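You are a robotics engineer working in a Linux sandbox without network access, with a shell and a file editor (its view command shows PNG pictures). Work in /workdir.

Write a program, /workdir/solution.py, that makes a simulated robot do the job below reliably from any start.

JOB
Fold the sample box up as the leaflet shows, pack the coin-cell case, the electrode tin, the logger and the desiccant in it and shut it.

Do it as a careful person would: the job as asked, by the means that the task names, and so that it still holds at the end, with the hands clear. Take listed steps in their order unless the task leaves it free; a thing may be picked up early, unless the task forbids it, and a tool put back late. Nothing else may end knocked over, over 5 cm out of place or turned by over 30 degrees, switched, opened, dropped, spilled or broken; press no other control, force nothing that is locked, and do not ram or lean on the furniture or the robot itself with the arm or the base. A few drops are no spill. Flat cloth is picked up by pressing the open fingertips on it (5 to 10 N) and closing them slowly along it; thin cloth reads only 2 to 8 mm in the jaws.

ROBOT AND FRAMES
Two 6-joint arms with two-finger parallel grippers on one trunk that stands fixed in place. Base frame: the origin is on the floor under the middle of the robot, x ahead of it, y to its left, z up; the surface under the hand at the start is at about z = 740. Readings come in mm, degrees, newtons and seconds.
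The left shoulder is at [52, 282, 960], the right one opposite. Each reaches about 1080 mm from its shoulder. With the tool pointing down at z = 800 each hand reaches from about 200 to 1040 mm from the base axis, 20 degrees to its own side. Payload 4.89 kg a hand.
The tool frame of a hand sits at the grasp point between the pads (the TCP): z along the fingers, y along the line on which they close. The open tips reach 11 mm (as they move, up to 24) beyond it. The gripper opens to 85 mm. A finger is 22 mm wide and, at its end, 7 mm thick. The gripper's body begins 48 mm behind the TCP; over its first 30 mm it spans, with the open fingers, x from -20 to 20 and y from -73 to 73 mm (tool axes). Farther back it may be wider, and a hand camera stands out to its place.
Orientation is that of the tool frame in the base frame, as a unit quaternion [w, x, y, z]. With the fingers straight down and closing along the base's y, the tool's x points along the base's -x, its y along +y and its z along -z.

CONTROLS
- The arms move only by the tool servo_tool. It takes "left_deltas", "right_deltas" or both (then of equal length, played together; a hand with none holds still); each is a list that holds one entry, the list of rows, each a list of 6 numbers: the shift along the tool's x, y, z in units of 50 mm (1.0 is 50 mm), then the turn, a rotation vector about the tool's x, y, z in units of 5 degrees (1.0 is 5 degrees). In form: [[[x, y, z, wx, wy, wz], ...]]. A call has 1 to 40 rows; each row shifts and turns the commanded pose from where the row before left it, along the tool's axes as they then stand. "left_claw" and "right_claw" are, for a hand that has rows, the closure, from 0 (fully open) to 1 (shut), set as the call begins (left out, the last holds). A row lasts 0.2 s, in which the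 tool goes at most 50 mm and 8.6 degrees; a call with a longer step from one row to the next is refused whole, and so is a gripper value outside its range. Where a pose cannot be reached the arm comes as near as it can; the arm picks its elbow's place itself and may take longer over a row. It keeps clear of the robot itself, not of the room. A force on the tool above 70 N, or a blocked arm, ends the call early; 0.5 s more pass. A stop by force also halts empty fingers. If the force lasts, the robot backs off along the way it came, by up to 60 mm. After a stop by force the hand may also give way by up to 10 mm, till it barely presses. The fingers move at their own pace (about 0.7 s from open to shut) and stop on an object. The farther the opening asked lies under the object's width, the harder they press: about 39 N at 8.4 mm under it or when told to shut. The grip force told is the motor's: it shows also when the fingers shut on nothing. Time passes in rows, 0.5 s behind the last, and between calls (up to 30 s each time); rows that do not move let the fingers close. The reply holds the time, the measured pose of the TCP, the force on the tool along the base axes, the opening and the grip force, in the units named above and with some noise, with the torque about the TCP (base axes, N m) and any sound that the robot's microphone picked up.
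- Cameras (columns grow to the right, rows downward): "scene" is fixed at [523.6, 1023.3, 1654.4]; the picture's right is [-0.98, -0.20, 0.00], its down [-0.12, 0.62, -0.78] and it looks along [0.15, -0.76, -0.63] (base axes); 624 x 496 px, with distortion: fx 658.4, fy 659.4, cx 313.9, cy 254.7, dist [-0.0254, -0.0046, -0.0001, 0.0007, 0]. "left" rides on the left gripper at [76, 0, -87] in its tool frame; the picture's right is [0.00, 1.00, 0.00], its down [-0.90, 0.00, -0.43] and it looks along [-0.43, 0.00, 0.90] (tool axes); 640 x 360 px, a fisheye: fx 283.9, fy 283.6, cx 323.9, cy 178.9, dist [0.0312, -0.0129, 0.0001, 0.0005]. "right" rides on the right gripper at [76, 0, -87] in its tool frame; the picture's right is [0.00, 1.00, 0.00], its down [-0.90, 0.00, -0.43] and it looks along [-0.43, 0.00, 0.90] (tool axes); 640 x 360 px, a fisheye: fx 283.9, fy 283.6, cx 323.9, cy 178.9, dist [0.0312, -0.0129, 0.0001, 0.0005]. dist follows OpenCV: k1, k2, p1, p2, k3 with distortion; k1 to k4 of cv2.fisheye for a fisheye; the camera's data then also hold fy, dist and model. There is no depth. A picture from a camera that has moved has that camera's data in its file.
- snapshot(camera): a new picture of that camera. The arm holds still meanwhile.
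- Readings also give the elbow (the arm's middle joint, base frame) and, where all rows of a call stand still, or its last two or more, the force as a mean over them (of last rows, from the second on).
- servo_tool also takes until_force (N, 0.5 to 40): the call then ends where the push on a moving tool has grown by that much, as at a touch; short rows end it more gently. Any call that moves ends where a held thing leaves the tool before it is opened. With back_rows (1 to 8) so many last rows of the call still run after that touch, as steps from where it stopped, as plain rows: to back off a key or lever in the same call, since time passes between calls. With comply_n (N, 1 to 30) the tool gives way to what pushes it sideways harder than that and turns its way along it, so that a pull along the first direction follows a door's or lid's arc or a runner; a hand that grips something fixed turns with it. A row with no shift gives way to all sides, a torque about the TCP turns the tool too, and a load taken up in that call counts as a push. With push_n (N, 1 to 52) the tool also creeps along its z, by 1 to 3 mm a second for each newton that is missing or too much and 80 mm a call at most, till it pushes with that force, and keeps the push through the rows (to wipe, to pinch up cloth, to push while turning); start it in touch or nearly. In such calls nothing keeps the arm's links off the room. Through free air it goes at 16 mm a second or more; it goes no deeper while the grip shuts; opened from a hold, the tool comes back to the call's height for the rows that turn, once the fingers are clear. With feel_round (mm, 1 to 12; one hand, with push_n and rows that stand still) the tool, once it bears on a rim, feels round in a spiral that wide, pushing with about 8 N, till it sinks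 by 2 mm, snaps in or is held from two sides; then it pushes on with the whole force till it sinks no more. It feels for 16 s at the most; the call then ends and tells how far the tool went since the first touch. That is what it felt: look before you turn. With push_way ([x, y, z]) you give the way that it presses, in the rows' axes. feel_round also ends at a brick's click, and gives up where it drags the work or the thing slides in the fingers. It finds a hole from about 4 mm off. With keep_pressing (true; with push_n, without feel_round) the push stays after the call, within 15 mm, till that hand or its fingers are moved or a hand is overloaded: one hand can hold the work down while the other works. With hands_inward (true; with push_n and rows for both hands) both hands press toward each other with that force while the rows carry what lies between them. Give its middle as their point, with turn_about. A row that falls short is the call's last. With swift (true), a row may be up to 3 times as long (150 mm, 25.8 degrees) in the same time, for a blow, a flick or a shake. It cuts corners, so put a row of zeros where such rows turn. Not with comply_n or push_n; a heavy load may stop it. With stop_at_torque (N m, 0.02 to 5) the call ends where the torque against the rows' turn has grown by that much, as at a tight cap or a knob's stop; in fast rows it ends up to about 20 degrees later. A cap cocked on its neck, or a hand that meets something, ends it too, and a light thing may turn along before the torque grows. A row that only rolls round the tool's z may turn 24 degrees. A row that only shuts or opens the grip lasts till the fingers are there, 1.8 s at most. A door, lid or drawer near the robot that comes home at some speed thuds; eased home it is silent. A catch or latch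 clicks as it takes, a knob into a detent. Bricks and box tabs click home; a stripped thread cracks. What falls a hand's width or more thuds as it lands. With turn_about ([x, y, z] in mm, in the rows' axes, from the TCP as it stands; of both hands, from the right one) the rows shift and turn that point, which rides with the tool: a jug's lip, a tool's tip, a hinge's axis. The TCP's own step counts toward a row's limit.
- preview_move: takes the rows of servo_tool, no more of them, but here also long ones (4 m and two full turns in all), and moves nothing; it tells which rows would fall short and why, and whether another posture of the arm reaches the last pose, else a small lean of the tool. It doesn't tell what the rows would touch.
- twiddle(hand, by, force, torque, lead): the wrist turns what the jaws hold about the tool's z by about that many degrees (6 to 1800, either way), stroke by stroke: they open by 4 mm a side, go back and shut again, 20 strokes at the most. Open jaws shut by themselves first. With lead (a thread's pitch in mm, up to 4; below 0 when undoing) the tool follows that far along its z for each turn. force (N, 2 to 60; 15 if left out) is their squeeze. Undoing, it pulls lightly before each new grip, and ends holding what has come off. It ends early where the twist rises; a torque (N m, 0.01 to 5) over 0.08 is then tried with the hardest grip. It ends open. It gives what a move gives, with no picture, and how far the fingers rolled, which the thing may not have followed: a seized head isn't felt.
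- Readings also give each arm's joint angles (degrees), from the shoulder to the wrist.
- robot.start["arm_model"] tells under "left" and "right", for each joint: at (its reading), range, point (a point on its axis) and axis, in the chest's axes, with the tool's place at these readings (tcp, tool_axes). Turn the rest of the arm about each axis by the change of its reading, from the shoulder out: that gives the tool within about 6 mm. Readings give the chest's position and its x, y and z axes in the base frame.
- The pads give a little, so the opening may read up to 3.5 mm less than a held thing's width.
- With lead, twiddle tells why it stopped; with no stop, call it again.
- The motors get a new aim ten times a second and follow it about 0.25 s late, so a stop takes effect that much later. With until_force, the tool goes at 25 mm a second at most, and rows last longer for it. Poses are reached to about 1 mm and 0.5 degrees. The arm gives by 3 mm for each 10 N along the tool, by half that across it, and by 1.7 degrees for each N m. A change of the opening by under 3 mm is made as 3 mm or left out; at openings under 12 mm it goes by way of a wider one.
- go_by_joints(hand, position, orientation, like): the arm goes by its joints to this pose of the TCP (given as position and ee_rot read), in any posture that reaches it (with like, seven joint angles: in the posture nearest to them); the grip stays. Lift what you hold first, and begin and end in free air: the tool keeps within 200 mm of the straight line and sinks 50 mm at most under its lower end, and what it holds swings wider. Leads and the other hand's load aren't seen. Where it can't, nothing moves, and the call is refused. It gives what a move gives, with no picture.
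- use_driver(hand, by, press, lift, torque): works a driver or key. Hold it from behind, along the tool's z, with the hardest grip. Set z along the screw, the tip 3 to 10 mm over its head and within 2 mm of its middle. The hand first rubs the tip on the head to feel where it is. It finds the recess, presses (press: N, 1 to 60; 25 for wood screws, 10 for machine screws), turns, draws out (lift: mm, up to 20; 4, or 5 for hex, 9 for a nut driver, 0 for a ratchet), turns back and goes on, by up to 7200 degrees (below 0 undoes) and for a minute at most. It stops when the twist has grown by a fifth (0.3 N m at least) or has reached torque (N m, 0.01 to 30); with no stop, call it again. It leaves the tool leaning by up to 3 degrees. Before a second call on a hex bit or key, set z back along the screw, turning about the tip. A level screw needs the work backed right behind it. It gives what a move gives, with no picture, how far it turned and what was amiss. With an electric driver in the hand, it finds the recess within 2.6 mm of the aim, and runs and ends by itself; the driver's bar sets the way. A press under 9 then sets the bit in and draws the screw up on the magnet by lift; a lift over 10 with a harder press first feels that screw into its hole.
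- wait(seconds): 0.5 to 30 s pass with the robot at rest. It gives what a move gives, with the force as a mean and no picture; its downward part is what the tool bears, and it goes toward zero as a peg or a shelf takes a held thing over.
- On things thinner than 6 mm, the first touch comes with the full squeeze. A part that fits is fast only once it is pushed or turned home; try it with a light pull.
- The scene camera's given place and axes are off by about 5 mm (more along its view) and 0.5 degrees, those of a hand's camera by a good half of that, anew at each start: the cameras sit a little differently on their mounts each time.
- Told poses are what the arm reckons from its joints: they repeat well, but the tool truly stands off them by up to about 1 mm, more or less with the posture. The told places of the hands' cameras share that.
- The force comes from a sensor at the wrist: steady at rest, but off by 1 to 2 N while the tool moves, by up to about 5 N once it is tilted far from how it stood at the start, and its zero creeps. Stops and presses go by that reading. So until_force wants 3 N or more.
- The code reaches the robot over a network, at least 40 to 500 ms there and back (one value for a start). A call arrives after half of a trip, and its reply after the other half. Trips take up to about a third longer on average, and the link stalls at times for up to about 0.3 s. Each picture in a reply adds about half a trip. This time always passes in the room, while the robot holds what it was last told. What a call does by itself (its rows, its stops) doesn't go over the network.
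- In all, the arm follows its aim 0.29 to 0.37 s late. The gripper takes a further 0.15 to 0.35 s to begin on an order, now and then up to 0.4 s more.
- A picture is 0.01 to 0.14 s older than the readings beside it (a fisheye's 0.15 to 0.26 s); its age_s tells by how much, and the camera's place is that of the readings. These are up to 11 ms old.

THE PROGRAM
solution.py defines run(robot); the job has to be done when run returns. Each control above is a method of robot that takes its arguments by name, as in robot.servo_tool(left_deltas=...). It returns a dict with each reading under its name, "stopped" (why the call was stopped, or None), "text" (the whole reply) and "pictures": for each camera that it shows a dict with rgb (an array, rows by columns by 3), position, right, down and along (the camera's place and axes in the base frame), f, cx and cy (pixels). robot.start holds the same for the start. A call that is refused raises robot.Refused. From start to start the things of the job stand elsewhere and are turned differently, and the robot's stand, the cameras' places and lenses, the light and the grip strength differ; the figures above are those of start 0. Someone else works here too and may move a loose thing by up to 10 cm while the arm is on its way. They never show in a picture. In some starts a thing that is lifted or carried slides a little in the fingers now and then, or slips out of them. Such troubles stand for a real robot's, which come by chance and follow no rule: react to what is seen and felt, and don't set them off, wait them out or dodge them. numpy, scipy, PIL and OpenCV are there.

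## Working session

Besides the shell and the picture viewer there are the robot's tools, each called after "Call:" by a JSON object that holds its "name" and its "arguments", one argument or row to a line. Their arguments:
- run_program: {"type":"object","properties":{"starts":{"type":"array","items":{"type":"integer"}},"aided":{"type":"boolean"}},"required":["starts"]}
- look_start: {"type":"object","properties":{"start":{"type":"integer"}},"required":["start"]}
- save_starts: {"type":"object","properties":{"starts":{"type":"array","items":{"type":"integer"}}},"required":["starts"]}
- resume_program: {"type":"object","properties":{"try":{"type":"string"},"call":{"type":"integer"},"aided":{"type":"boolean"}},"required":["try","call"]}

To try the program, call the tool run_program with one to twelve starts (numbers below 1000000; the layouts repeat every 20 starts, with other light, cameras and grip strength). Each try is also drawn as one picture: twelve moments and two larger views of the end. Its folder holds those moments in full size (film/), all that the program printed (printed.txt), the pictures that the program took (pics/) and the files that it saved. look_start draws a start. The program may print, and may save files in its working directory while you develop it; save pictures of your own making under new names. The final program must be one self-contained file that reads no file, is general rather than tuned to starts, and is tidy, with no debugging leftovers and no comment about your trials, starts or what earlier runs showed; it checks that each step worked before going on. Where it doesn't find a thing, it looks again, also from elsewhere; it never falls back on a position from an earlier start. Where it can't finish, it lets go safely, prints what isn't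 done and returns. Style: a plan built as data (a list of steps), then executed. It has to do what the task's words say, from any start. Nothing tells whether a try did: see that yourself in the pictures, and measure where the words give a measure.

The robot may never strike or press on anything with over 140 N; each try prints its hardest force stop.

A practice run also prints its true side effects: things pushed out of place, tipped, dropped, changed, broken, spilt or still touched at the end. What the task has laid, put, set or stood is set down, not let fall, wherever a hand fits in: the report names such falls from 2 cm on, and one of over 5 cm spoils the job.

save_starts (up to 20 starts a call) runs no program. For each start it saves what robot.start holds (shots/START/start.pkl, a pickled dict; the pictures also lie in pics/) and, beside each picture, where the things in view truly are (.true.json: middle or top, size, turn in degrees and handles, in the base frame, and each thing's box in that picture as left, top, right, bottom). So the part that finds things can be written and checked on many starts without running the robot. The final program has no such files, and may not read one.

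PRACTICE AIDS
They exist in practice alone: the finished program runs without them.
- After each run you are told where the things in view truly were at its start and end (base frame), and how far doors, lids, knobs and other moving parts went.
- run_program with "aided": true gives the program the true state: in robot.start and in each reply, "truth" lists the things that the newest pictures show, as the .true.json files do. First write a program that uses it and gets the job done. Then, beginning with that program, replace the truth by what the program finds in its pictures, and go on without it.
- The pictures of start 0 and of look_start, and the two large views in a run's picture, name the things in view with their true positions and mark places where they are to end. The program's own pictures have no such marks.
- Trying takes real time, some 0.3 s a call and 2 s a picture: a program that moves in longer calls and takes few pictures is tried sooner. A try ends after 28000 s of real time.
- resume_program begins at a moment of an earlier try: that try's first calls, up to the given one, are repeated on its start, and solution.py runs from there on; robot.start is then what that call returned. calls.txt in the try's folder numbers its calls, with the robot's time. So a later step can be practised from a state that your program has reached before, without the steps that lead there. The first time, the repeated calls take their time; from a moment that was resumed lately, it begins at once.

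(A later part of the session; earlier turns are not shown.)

Call:
{"name": "resume_program", "arguments": {
  "try": "033_start12",
  "call": 103,
  "aided": true
}}

```text
start 12: the program ran to its end; ended at 355 s after 23 calls; force stops 1, the hardest at 70 N; side effects: none; picture: runs/034_start12/film.png
truly, at the start (base frame, mm): sample box middle [535.0, -12.0, 741.0], turned -1.0 degrees; coin-cell case middle [697.0, -307.0, 748.0], turned 79.0 degrees; sample box inside top [535.0, -10.0, 743.0], turned -1.0 degrees; electrode tin middle [610.0, -288.0, 749.0], turned 47.0 degrees; logger middle [853.0, 273.0, 748.0], turned 90.0 degrees; desiccant middle [751.0, 183.0, 748.0], turned 65.0 degrees; sample box right front ear middle [644.0, -128.0, 741.0], turned to -0.0 degrees (shut 90.0, open 0.0); sample box right lid wing middle [637.0, 215.0, 741.0], turned to 0.0 degrees (shut 90.0, open 0.0); sample box inner wall middle [534.0, -184.0, 741.0], turned to -0.0 degrees (shut 90.0, open 0.0); sample box lid middle [537.0, 213.0, 741.0], turned to 0.0 degrees (shut 90.0, open 0.0); sample box right back ear middle [646.0, 102.0, 741.0], turned to 0.0 degrees (shut 90.0, open 0.0); sample box wall top middle [534.0, -155.0, 741.0], turned to -0.0 degrees (shut 90.0, open 0.0); sample box back wall middle [536.0, 103.0, 741.0], turned to -0.0 degrees (shut 90.0, open 0.0); sample box lid flap middle [538.0, 318.0, 741.0], turned to 0.0 degrees (shut 90.0, open 0.0); sample box front wall middle [534.0, -126.0, 741.0], turned to -0.0 degrees (shut 90.0, open 0.0); sample box left lid wing middle [438.0, 217.0, 741.0], turned to 0.0 degrees (shut 90.0, open 0.0)
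truly, at the end (base frame, mm): sample box middle [570.0, -37.0, 741.0], turned -2.0 degrees; sample box wall top middle [566.0, -123.0, 793.0], turned to 88.7 degrees (shut 90.0, open 0.0); sample box front wall middle [566.0, -127.0, 767.0], turned to 89.4 degrees (shut 90.0, open 0.0); sample box inner wall middle [566.0, -120.0, 768.0], turned to 90.5 degrees (shut 90.0, open 0.0); sample box lid flap middle [566.0, -115.0, 766.0], turned to 85.4 degrees (shut 90.0, open 0.0); sample box lid middle [570.0, -30.0, 789.0], turned to 94.4 degrees (shut 90.0, open 0.0); sample box right side middle [654.0, -41.0, 767.0], turned to 89.6 degrees (shut 90.0, open 0.0); sample box left lid wing middle [492.0, -30.0, 770.0], turned to 93.4 degrees (shut 90.0, open 0.0); sample box back wall middle [573.0, 53.0, 767.0], turned to 87.7 degrees (shut 90.0, open 0.0); sample box left side middle [486.0, -34.0, 767.0], turned to 89.9 degrees (shut 90.0, open 0.0); sample box left back ear middle [518.0, 51.0, 767.0], turned to 89.5 degrees (shut 90.0, open 0.0); leaflet middle [960.0, -38.0, 873.0], turned -89.0 degrees
truly, parts that move: sample box right front ear turns from 90 (shut) to 0 (open) degrees: -0 at the start, -0 to 89.6 on the way, 89.6 at the end; sample box right lid wing turns from 90 (shut) to 0 (open) degrees: 0 at the start, 0 to 166.1 on the way, 95.6 at the end; sample box inner wall turns from 90 (shut) to 0 (open) degrees: -0 at the start, -0 to 90.5 on the way, 90.5 at the end; sample box lid turns from 90 (shut) to 0 (open) degrees: 0 at the start, -0.6 to 94.4 on the way, 94.4 at the end; sample box right back ear turns from 90 (shut) to 0 (open) degrees: 0 at the start, 0 to 90 on the way, 89.5 at the end; sample box wall top turns from 90 (shut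) to 0 (open) degrees: -0 at the start, -0 to 89 on the way, 88.7 at the end; sample box back wall turns from 90 (shut) to 0 (open) degrees: -0 at the start, -0.1 to 90.5 on the way, 87.7 at the end; sample box lid flap turns from 90 (shut) to 0 (open) degrees: 0 at the start, 0 to 107.6 on the way, 85.4 at the end
3  0. ]  stops so far: 1, the hardest at 70 N
     box[ 0. -4.  1.] y0 t0 FL=50 BW=90 LID=67 LBE=91 WT=89 RBE=90 IW=90 FW=89 LW=94 RW=96 
stop |l [-1.  58.  66.4] F[-0.8  0.8 -0.8]  stops so far: 1, the hardest at 70 N
     box[ 0. -4.  1.] y0 t0 FL=50 BW=90 LID=67 WT=89 LBE=91 RBE=90 IW=90 FW=89 LW=94 RW=96 
fold |l [-1.1 57.1 66.6] F[-0.5  3.2 -0.2] |r [  0.6 -58.7  91.8] F[-0.1 -1.2  0. ]  stops so far: 1, the hardest at 70 N
     box[-1. -3.  1.] y0 t0 FL=65 BW=89 LID=70 WT=89 LBE=91 RBE=90 IW=90 FW=89 RW=96 LW=94 
fold |l [-1.  56.7 66.6] e[-1.   1.9 -0.4] a0.5 F[-1.8  5.7  2.1] |r [  0.5 -50.9  85.9] F[ 0.3 -4.2  0.7]  stops so far: 1, the hardest at 70 N
     box[-1. -3.  1.] y0 t0 FL=85 BW=89 LID=71 WT=89 LBE=91 RBE=90 IW=90 FW=89 RW=96 LW=94 
fold |l [-0.2 56.  66.5] e[-0.2  2.2 -0.5] a0.5 F[-2.4  6.1  1.6] |r [  0.6 -45.7  81.3] F[ 0.1 -4.   1.5]  stops so far: 1, the hardest at 70 N
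     box[ 0. -4.  1.] y0 t0 FL=106 BW=90 LID=71 WT=89 LBE=91 RBE=90 IW=90 FW=89 RW=96 LW=94 
lid 14 |r [  0.4 -47.5  70.3] F[-0.  -4.3  1.4]  stops so far: 1, the hardest at 70 N
 |l [-0.1 55.9 66.4] e[-0.1  2.1 -0.6] a0.5 F[-1.6  5.7  1.1]  stops so far: 1, the hardest at 70 N
     box[-1. -4.  1.] y0 t0 FL=107 WT=89 BW=90 LID=76 IW=90 FW=89 LBE=91 RBE=90 RW=96 LW=94 
lid 9 |r [ -0.1 -48.4  60.5] F[ 0.9 -3.2  0.9]  stops so far: 1, the hardest at 70 N
 |l [-0.1 55.9 66.3] e[-0.1  2.1 -0.7] a0.5 F[-1.8  5.9  1.1]  stops so far: 1, the hardest at 70 N
     box[-1. -4.  1.] y0 t0 FL=108 WT=89 BW=90 LID=80 IW=90 FW=89 LBE=91 RBE=90 RW=96 LW=94 
off |r [  0.1 -84.   65.2] F[0.2 0.3 0. ]  stops so far: 1, the hardest at 70 N
     box[  0. -19.   1.] y-1 t0 FL=92 WT=89 BW=87 IW=90 FW=89 LBE=90 RBE=89 LID=83 RW=96 LW=94 
home |r [  0.2 -83.2  31.3] F[-0.8 -1.4  2.9]  stops so far: 1, the hardest at 70 N
     box[  0. -19.   1.] y-1 t0 WT=89 IW=90 FL=85 FW=89 BW=88 LBE=90 RBE=90 LID=94 RW=96 RS=90 
     box[  0. -19.   1.] y-1 t0 WT=89 IW=90 FL=85 FW=89 LID=94 RW=96 RS=90 LW=93 LS=90 BW=88 
     box[  0. -19.   1.] y-1 t0 WT=89 IW=90 FL=85 FW=89 LID=94 RW=96 RS=90 LW=93 LS=90 BW=88 
     box[  0. -19.   1.] y-1 t0 WT=89 FW=89 IW=90 FL=85 LID=94 RW=96 RS=90 LW=93 BW=88 LS=90 
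    end box[  0. -19.   1.] y-1 t0 WT=89 FW=89 IW=90 FL=85 LID=94 RW=96 RS=90 LW=93 BW=88 LS=90 
    end box[  0. -19.   1.] y-1 t0 WT=89 FW=89 IW=90 FL=85 LID=94 RW=96 RS=90 LW=93 BW=88 LS=90 
    end box[  0. -19.   1.] y-1 t0 WT=89 FW=89 IW=90 FL=85 LID=94 RW=96 RS=90 LW=93 BW=88 LS=90 LBE=90 RBE=90
```

```bash
cd /workdir/dev; cat v1.py; ls ../pics | head -50; ls ../shots/3 ../shots/3/pics; python3 -c "
import json
for t in json.load(open('../shots/3/pics/000_scene.true.json')) if 1 else []: print(str(t)[:300])
" | head -12
```

```text
import numpy as np, cv2, json, pickle
exec(open('cam.py').read())
P=json.load(open('trueposes.json'))
ims=[]
for k in range(20):
    st=pickle.load(open('../shots/%d/start.pkl'%k,'rb'))
    out=None
    for c in ('scene','left','right'):
        p=st['pictures'][c]
        im=rectify(p,(0,0,740),(0,-1,0),(-1,0,0),(-700,700),(-1100,-250),3.5)
        if c=='scene': out=im*0
        else:
            m=np.zeros(im.shape[:2],bool); 
            if c=='left': m[:,:200]=1
            else: m[:,200:]=1
            out[m]=im[m]
    cv2.putText(out,str(k),(4,16),0,.6,(255,255,0),2)
    for x in (300,400,500): cv2.line(out,(0,int((1100-x)/3.5)),(20,int((1100-x)/3.5)),(255,0,0),1)
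    ims.append(out)
cv2.imwrite('../pics/a.png',np.vstack([np.hstack(ims[i:i+4]) for i in range(0,20,4)])[...,::-1])
a.png
blank0.png
blank1.png
leaf.png
leaf0.png
m0.png
m12.png
m16.png
m4.png
m8.png
mock.png
../shots/3:
pics
start.pkl

../shots/3/pics:
000_left.json
000_left.png
000_left.true.json
000_right.json
000_right.png
000_right.true.json
000_scene.json
000_scene.png
000_scene.true.json
time_s
things
```

```bash
cd /workdir/dev; python3 v1.py; python3 -c "
import json,pickle,numpy as np
for k in range(20):
    T={}
    for c in ('scene','left','right'):
        for t in json.load(open('../shots/%d/pics/000_%s.true.json'%(k,c)))['things']: T[t['name']]=t
    if k==0: print(list(T)); print(T['logger'])
    print(k,' '.join('%s%s'%(n[:4],(np.round(T[n]['centre']).astype(int).tolist()+[round(T[n]['yaw'])])) for n in T if not n.startswith('sample box ')).replace(', ',','))
"
```

```text
['sample box', 'coin-cell case', 'sample box inside', 'electrode tin', 'logger', 'desiccant', 'sample box lid flap', 'sample box lid', 'sample box right lid wing', 'sample box left lid wing', 'sample box right front ear', 'sample box inner wall', 'sample box wall top', 'sample box front wall', 'sample box back wall', 'sample box right side']
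{'name': 'logger', 'centre': [619.0, 370.0, 748.0], 'size': [66.0, 34.0, 16.0], 'yaw': 14.0, 'tilt': 0, 'foot_top_z': [740.0, 756.0], 'box': [633, 130, 651, 166]}
0 samp[658,31,741,172] coin[860,-405,748,-54] elec[745,-360,749,150] logg[619,370,748,14] desi[927,316,748,-140]
1 samp[483,-145,741,-10] coin[618,-404,748,136] elec[465,-477,749,-110] logg[663,262,748,87] desi[617,384,748,125] leaf[840,-32,873,-77]
2 samp[685,108,741,-25] coin[772,-305,748,34] elec[544,-214,749,123] logg[576,376,748,26] desi[536,483,748,-28]
3 samp[604,27,741,179] coin[761,-311,748,156] elec[601,-392,749,-36] logg[653,436,748,94] desi[824,489,748,-36]
4 samp[641,-41,741,9] coin[770,-436,748,49] elec[626,-336,749,-100] logg[909,290,748,-4] desi[749,380,748,81]
5 samp[755,-60,741,-27] coin[825,-326,748,-63] elec[848,-450,749,-56] logg[587,303,748,50] desi[782,329,748,-129]
6 samp[786,-39,741,179] coin[819,-487,748,124] elec[672,-436,749,119] logg[763,380,748,-83] desi[800,241,748,-123]
7 samp[550,127,741,160] coin[700,-232,748,80] elec[551,-364,749,-139] logg[633,546,748,148] desi[654,469,748,-173]
8 samp[560,-34,741,-29] coin[703,-384,748,-143] elec[581,-486,749,-119] logg[560,383,748,29] desi[504,288,748,63]
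9 samp[711,-142,741,2] coin[800,-454,748,-127] elec[605,-406,749,-94] logg[746,277,748,46] desi[586,335,748,73]
10 samp[585,16,741,45] coin[730,-366,748,-123] elec[464,-385,749,99] logg[859,341,748,-36] desi[615,363,748,-148]
11 samp[655,29,741,30] coin[852,-208,748,99] elec[718,-229,749,-131] logg[786,530,748,-12] desi[815,343,748,111]
12 samp[535,-12,741,-1] coin[697,-307,748,79] elec[610,-288,749,47] logg[853,273,748,90] desi[751,183,748,65]
13 samp[644,6,741,22] coin[662,-271,748,-76] elec[584,-242,749,-93] logg[642,444,748,94] desi[738,236,748,44]
14 samp[645,81,741,8] coin[613,-293,748,7] elec[810,-171,749,140] logg[632,491,748,-97] desi[771,404,748,176]
15 samp[595,40,741,-27] coin[706,-323,748,-58] elec[553,-348,749,120] logg[515,314,748,74] desi[701,421,748,-130]
16 samp[623,8,741,25] coin[652,-409,748,-141] elec[480,-306,749,38] logg[650,450,748,112] desi[577,415,748,166] leaf[943,189,873,-76]
17 samp[553,49,741,30] coin[494,-249,748,140] elec[624,-412,749,-26] logg[433,512,748,-150] desi[579,372,748,-59]
18 samp[698,-115,741,18] coin[679,-512,748,67] elec[871,-390,749,48] logg[708,279,748,7] desi[544,374,748,-30]
19 samp[800,36,741,-12] coin[735,-304,748,-158] elec[818,-411,749,-40] logg[877,435,748,88] desi[701,395,748,-140]
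```

View /workdir/pics/a.png

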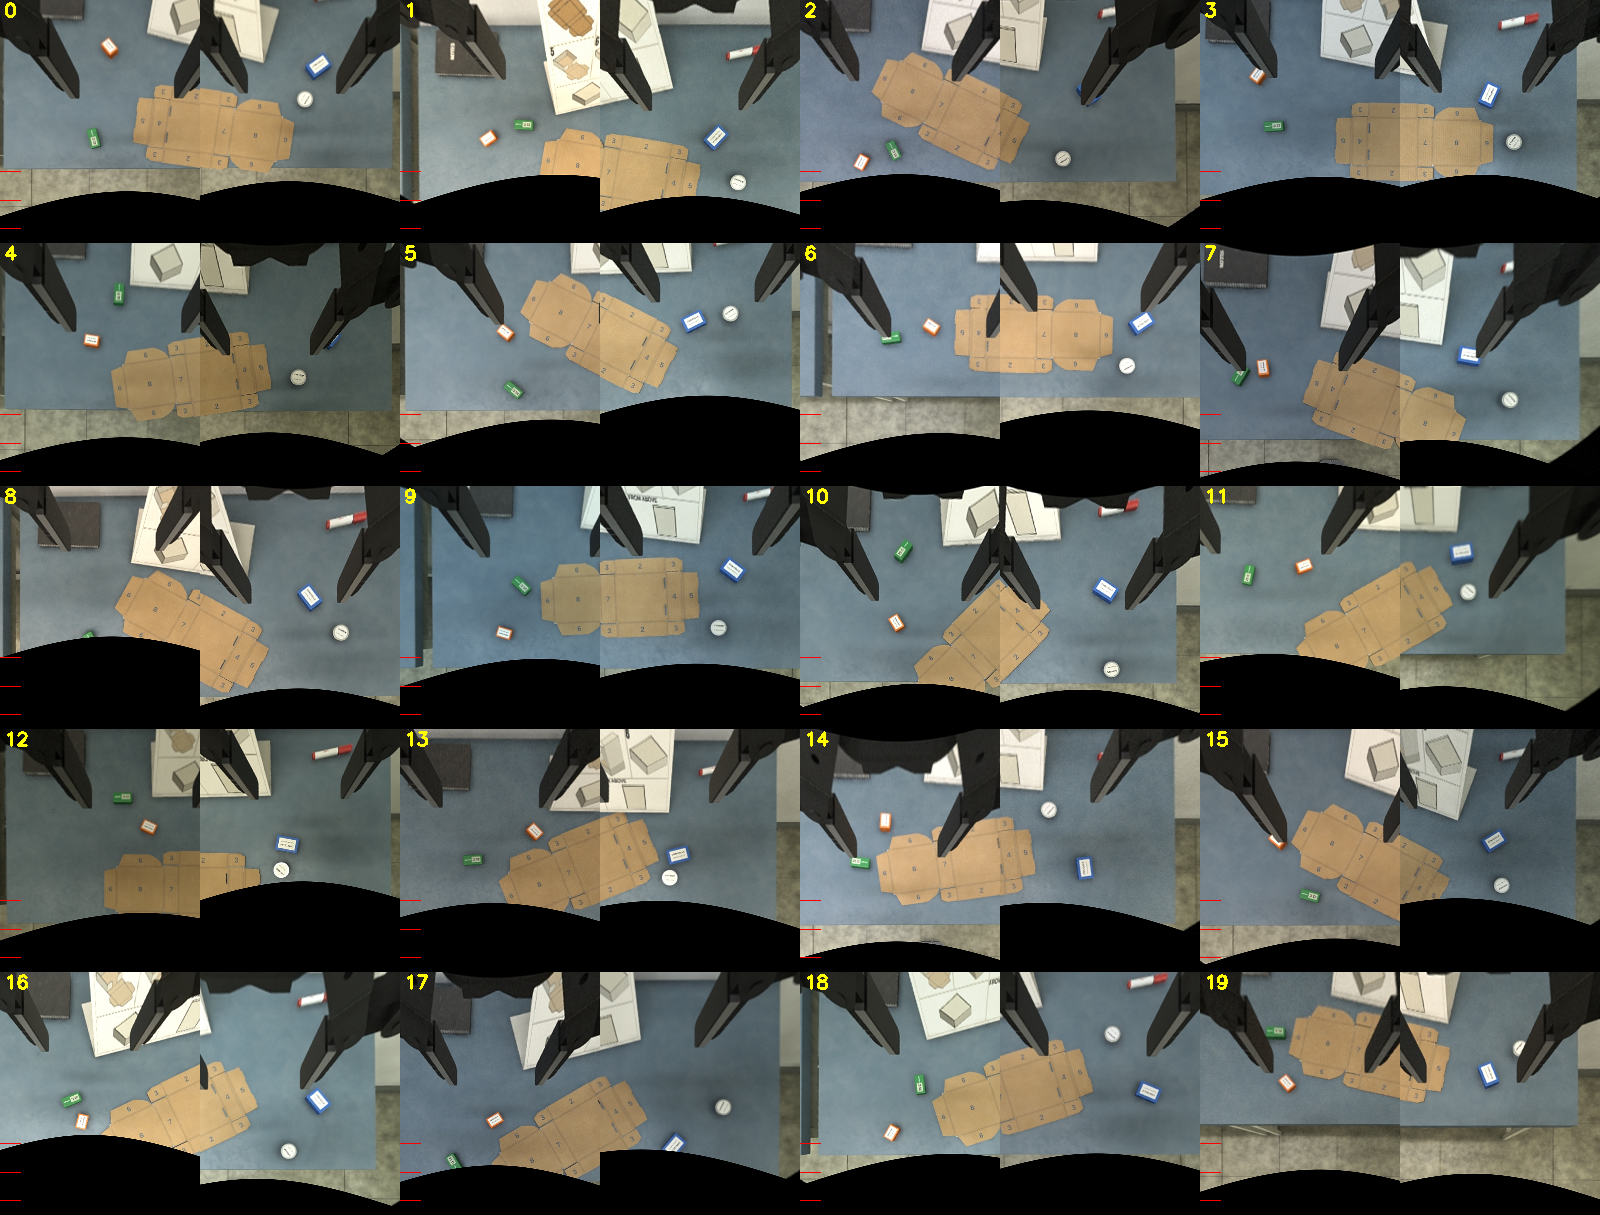

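```bash
cd /workdir; ls runs/033_start12/pics | grep png | tr '\n' ' ' | cut -c1-900; echo; ls runs/026_start12/pics | grep png | tr '\n' ' ' | cut -c1-500; echo; stat -c '%y %n' runs/014_start12/printed.txt runs/014_start4/printed.txt runs/014_start12/solution.py runs/014_start4/solution.py runs/014_start12/pics/000_left.png runs/014_start4/pics/000_left.png; tail -1 runs/014_start12/calls.txt runs/014_start4/calls.txt 2>/dev/null; cat runs/026_start12/pics/065_right.json
```

```text
068_left.png 069_right.png 076_left.png 100_left.png 109_left.png 112_right.png 118_right.png 124_right.png 131_left.png 137_left.png 157_left.png 160_left.png 161_scene.png 

000_left.png 000_right.png 000_scene.png 001_right.png 028_right.png 065_right.png 066_left.png 

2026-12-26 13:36:38.301245545 +0000 runs/014_start12/printed.txt
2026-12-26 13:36:41.429245660 +0000 runs/014_start4/printed.txt
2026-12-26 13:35:49.167268876 +0000 runs/014_start12/solution.py
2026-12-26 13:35:48.473713587 +0000 runs/014_start4/solution.py
1970-01-01 00:00:00.000000000 +0000 runs/014_start12/pics/000_left.png
1970-01-01 00:00:00.000000000 +0000 runs/014_start4/pics/000_left.png
{"position": [499.0, -13.4, 1070.4], "right": [0.0045, 1.0, 0.0011], "down": [0.902, -0.0045, 0.4317], "along": [0.4317, -0.001, -0.902], "f": 283.9, "cx": 323.9, "cy": 178.9, "fy": 283.6, "dist": [0.0312, -0.0129, 0.0001, 0.0005], "model": "fisheye", "age_s": 0.234}
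```

```bash
cd /workdir; python3 - <<'EOF'
import cv2,numpy as np,glob
fs=['runs/026_start12/pics/028_right.png','runs/026_start12/pics/065_right.png']
ims=[cv2.imread(f) for f in fs]
cv2.imwrite('pics/a.png',np.vstack([cv2.resize(i,None,fx=2,fy=2,interpolation=cv2.INTER_CUBIC) for i in ims]))
EOF
```

```text
(no output)
```

View /workdir/pics/a.png

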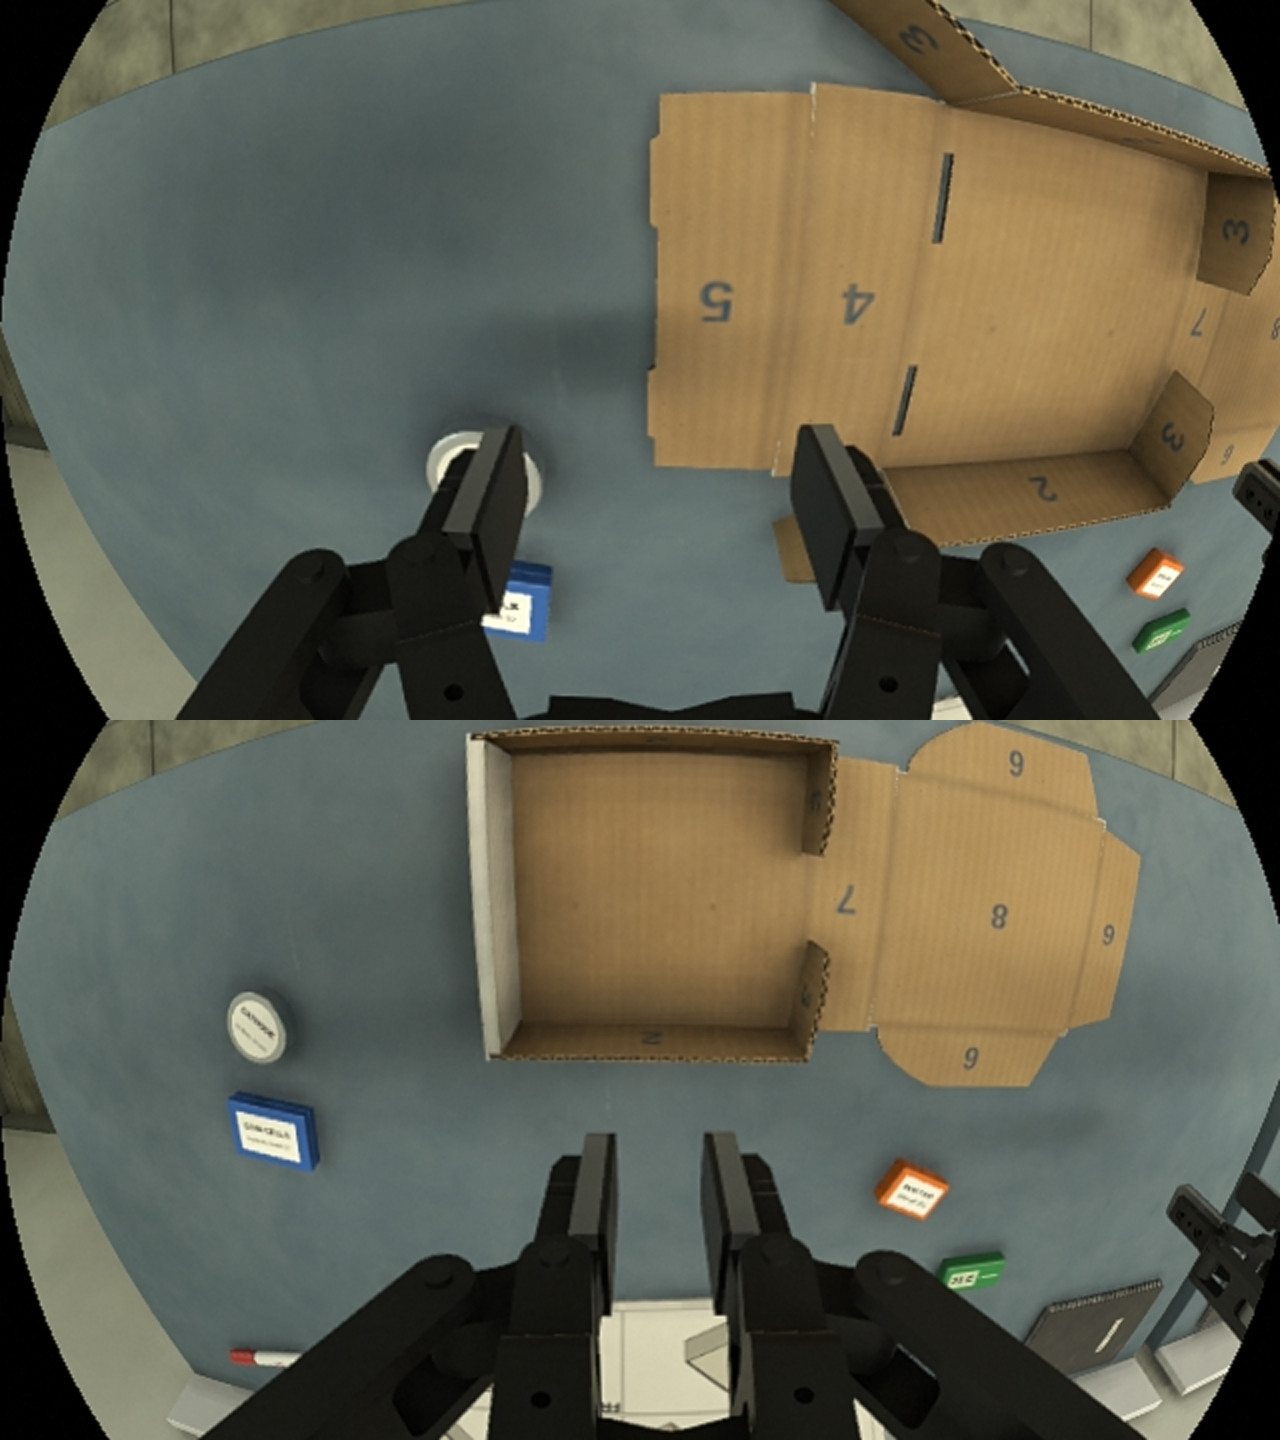

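```bash
cd /workdir/dev; cat > v2.py <<'EOF'
import numpy as np, cv2, json, pickle
exec(open('cam.py').read())
np.set_printoptions(suppress=True,precision=2,linewidth=200)
def feat(rgb):
    l=np.log(rgb.astype(np.float32)+4); return np.stack([l[...,0]-l[...,2],l[...,1]-(l[...,0]+l[...,2])/2,l.mean(-1)],-1)
rows=[]
for k in range(20):
    st=pickle.load(open('../shots/%d/start.pkl'%k,'rb'))
    for c in ('left','right'):
        p=st['pictures'][c]; f=feat(cv2.GaussianBlur(p['rgb'],(0,0),1))
        ok=p['rgb'].max(-1)>60
        H,a,b=np.histogram2d(f[ok][:,0],f[ok][:,1],bins=(60,40),range=((-1.2,0),(-.3,.3)))
        H=cv2.GaussianBlur(H,(0,0),1.5); i,j=np.unravel_index(H.argmax(),H.shape)
        m=ok&(abs(f[...,0]-a[i])<.12)&(abs(f[...,1]-b[j])<.05); ref=np.median(f[m],0)
        g=f-ref
        br=ok&(g[...,0]>0.85)&(g[...,0]<1.5)&(g[...,1]<0.08)&(g[...,2]>0)
        wh=ok&(g[...,2]>0.45)&(g[...,0]<.7)
        print(k,c[0],ref,'sd',g[m].std(0),'brown',np.median(g[br],0),g[br].std(0),'white',np.median(g[wh],0) if wh.any() else '')
        rows.append(g[ok][::7])
G=np.concatenate(rows)
ims=[]
for (i,j,ri,rj) in ((0,1,(-1.5,2.5),(-.6,.9)),(0,2,(-1.5,2.5),(-1.2,1.2))):
    H,_,_=np.histogram2d(G[:,j],G[:,i],bins=(300,600),range=(rj,ri)); im=cv2.cvtColor((np.log1p(H)/np.log1p(H.max())*255).astype(np.uint8)[::-1].copy(),8)
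    for x in np.arange(-1,2.5,.5): cv2.putText(im,'|%.1f'%x,(int((x-ri[0])/4*600)-2,295),0,.35,(0,255,255))
    for y in np.arange(-1,1.2,.2): cv2.putText(im,'_%.1f'%y,(0,int((rj[1]-y)/(rj[1]-rj[0])*300)),0,.35,(0,255,255))
    ims.append(im)
cv2.imwrite('../pics/a.png',cv2.resize(np.vstack(ims),None,fx=1.6,fy=1.6))
EOF
python3 v2.py | cut -c1-150 | sed -n '1~3p'
```

```text
0 l [-0.14  0.04  4.87] sd [0.02 0.01 0.13] brown [ 1.02 -0.03  0.11] [0.11 0.02 0.07] white [ 0.26 -0.01  0.54]
1 r [-0.14  0.07  4.78] sd [0.02 0.01 0.11] brown [nan nan nan] [nan nan nan] white [ 0.24 -0.02  0.67]
3 l [-0.29  0.03  4.74] sd [0.02 0.01 0.15] brown [ 1.07 -0.03  0.15] [0.1  0.01 0.1 ] white [ 0.27 -0.01  0.57]
4 r [-0.09  0.09  4.45] sd [0.02 0.01 0.09] brown [ 1.05 -0.05  0.21] [0.12 0.01 0.13] white [ 0.27 -0.01  0.59]
6 l [-0.21  0.02  5.  ] sd [0.02 0.01 0.13] brown [0.97 0.   0.08] [0.09 0.01 0.06] white [ 0.23 -0.02  0.53]
7 r [-0.25  0.05  4.8 ] sd [0.03 0.01 0.12] brown [ 0.99 -0.06  0.16] [0.09 0.01 0.1 ] white [ 0.28 -0.02  0.64]
9 l [-0.34  0.06  4.79] sd [0.03 0.01 0.11] brown [ 0.93 -0.07  0.13] [0.1  0.02 0.08] white [ 0.3  -0.01  0.59]
10 r [-0.17  0.05  4.87] sd [0.02 0.01 0.1 ] brown [ 0.98 -0.04  0.08] [0.06 0.01 0.04] white [ 0.25 -0.01  0.59]
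12 l [-0.07  0.08  4.48] sd [0.03 0.01 0.12] brown [ 1.05 -0.04  0.15] [0.13 0.02 0.1 ] white [ 0.26 -0.01  0.6 ]
13 r [-0.13  0.05  4.71] sd [0.02 0.01 0.14] brown [ 0.98 -0.05  0.18] [0.12 0.01 0.11] white [ 0.26 -0.01  0.68]
15 l [-0.15  0.02  4.77] sd [0.02 0.01 0.13] brown [ 1.11 -0.02  0.16] [0.14 0.02 0.11] white [ 0.28 -0.01  0.58]
16 r [-0.2   0.06  4.95] sd [0.03 0.01 0.11] brown [ 0.96 -0.05  0.06] [0.05 0.01 0.04] white [ 0.2  -0.06  0.59]
18 l [-0.18  0.06  4.92] sd [0.02 0.01 0.14] brown [ 0.99 -0.03  0.12] [0.08 0.01 0.07] white [ 0.23 -0.01  0.54]
19 r [-0.13  0.04  4.83] sd [0.02 0.01 0.11] brown [ 0.9  -0.05  0.13] [0.03 0.01 0.03] white [ 0.26 -0.02  0.6 ]
numpy/_core/fromnumeric.py:3860: RuntimeWarning: Mean of empty slice.
  return _methods._mean(a, axis=axis, dtype=dtype,
numpy/_core/_methods.py:136: RuntimeWarning: invalid value encountered in divide
  ret = um.true_divide(
numpy/_core/_methods.py:222: RuntimeWarning: Degrees of freedom <= 0 for slice
  ret = _var(a, axis=axis, dtype=dtype, out=out, ddof=ddof,
numpy/_core/_methods.py:180: RuntimeWarning: invalid value encountered in divide
  arrmean = um.true_divide(arrmean, div, out=arrmean,
numpy/_core/_methods.py:211: RuntimeWarning: invalid value encountered in divide
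  ret = um.true_divide(
```

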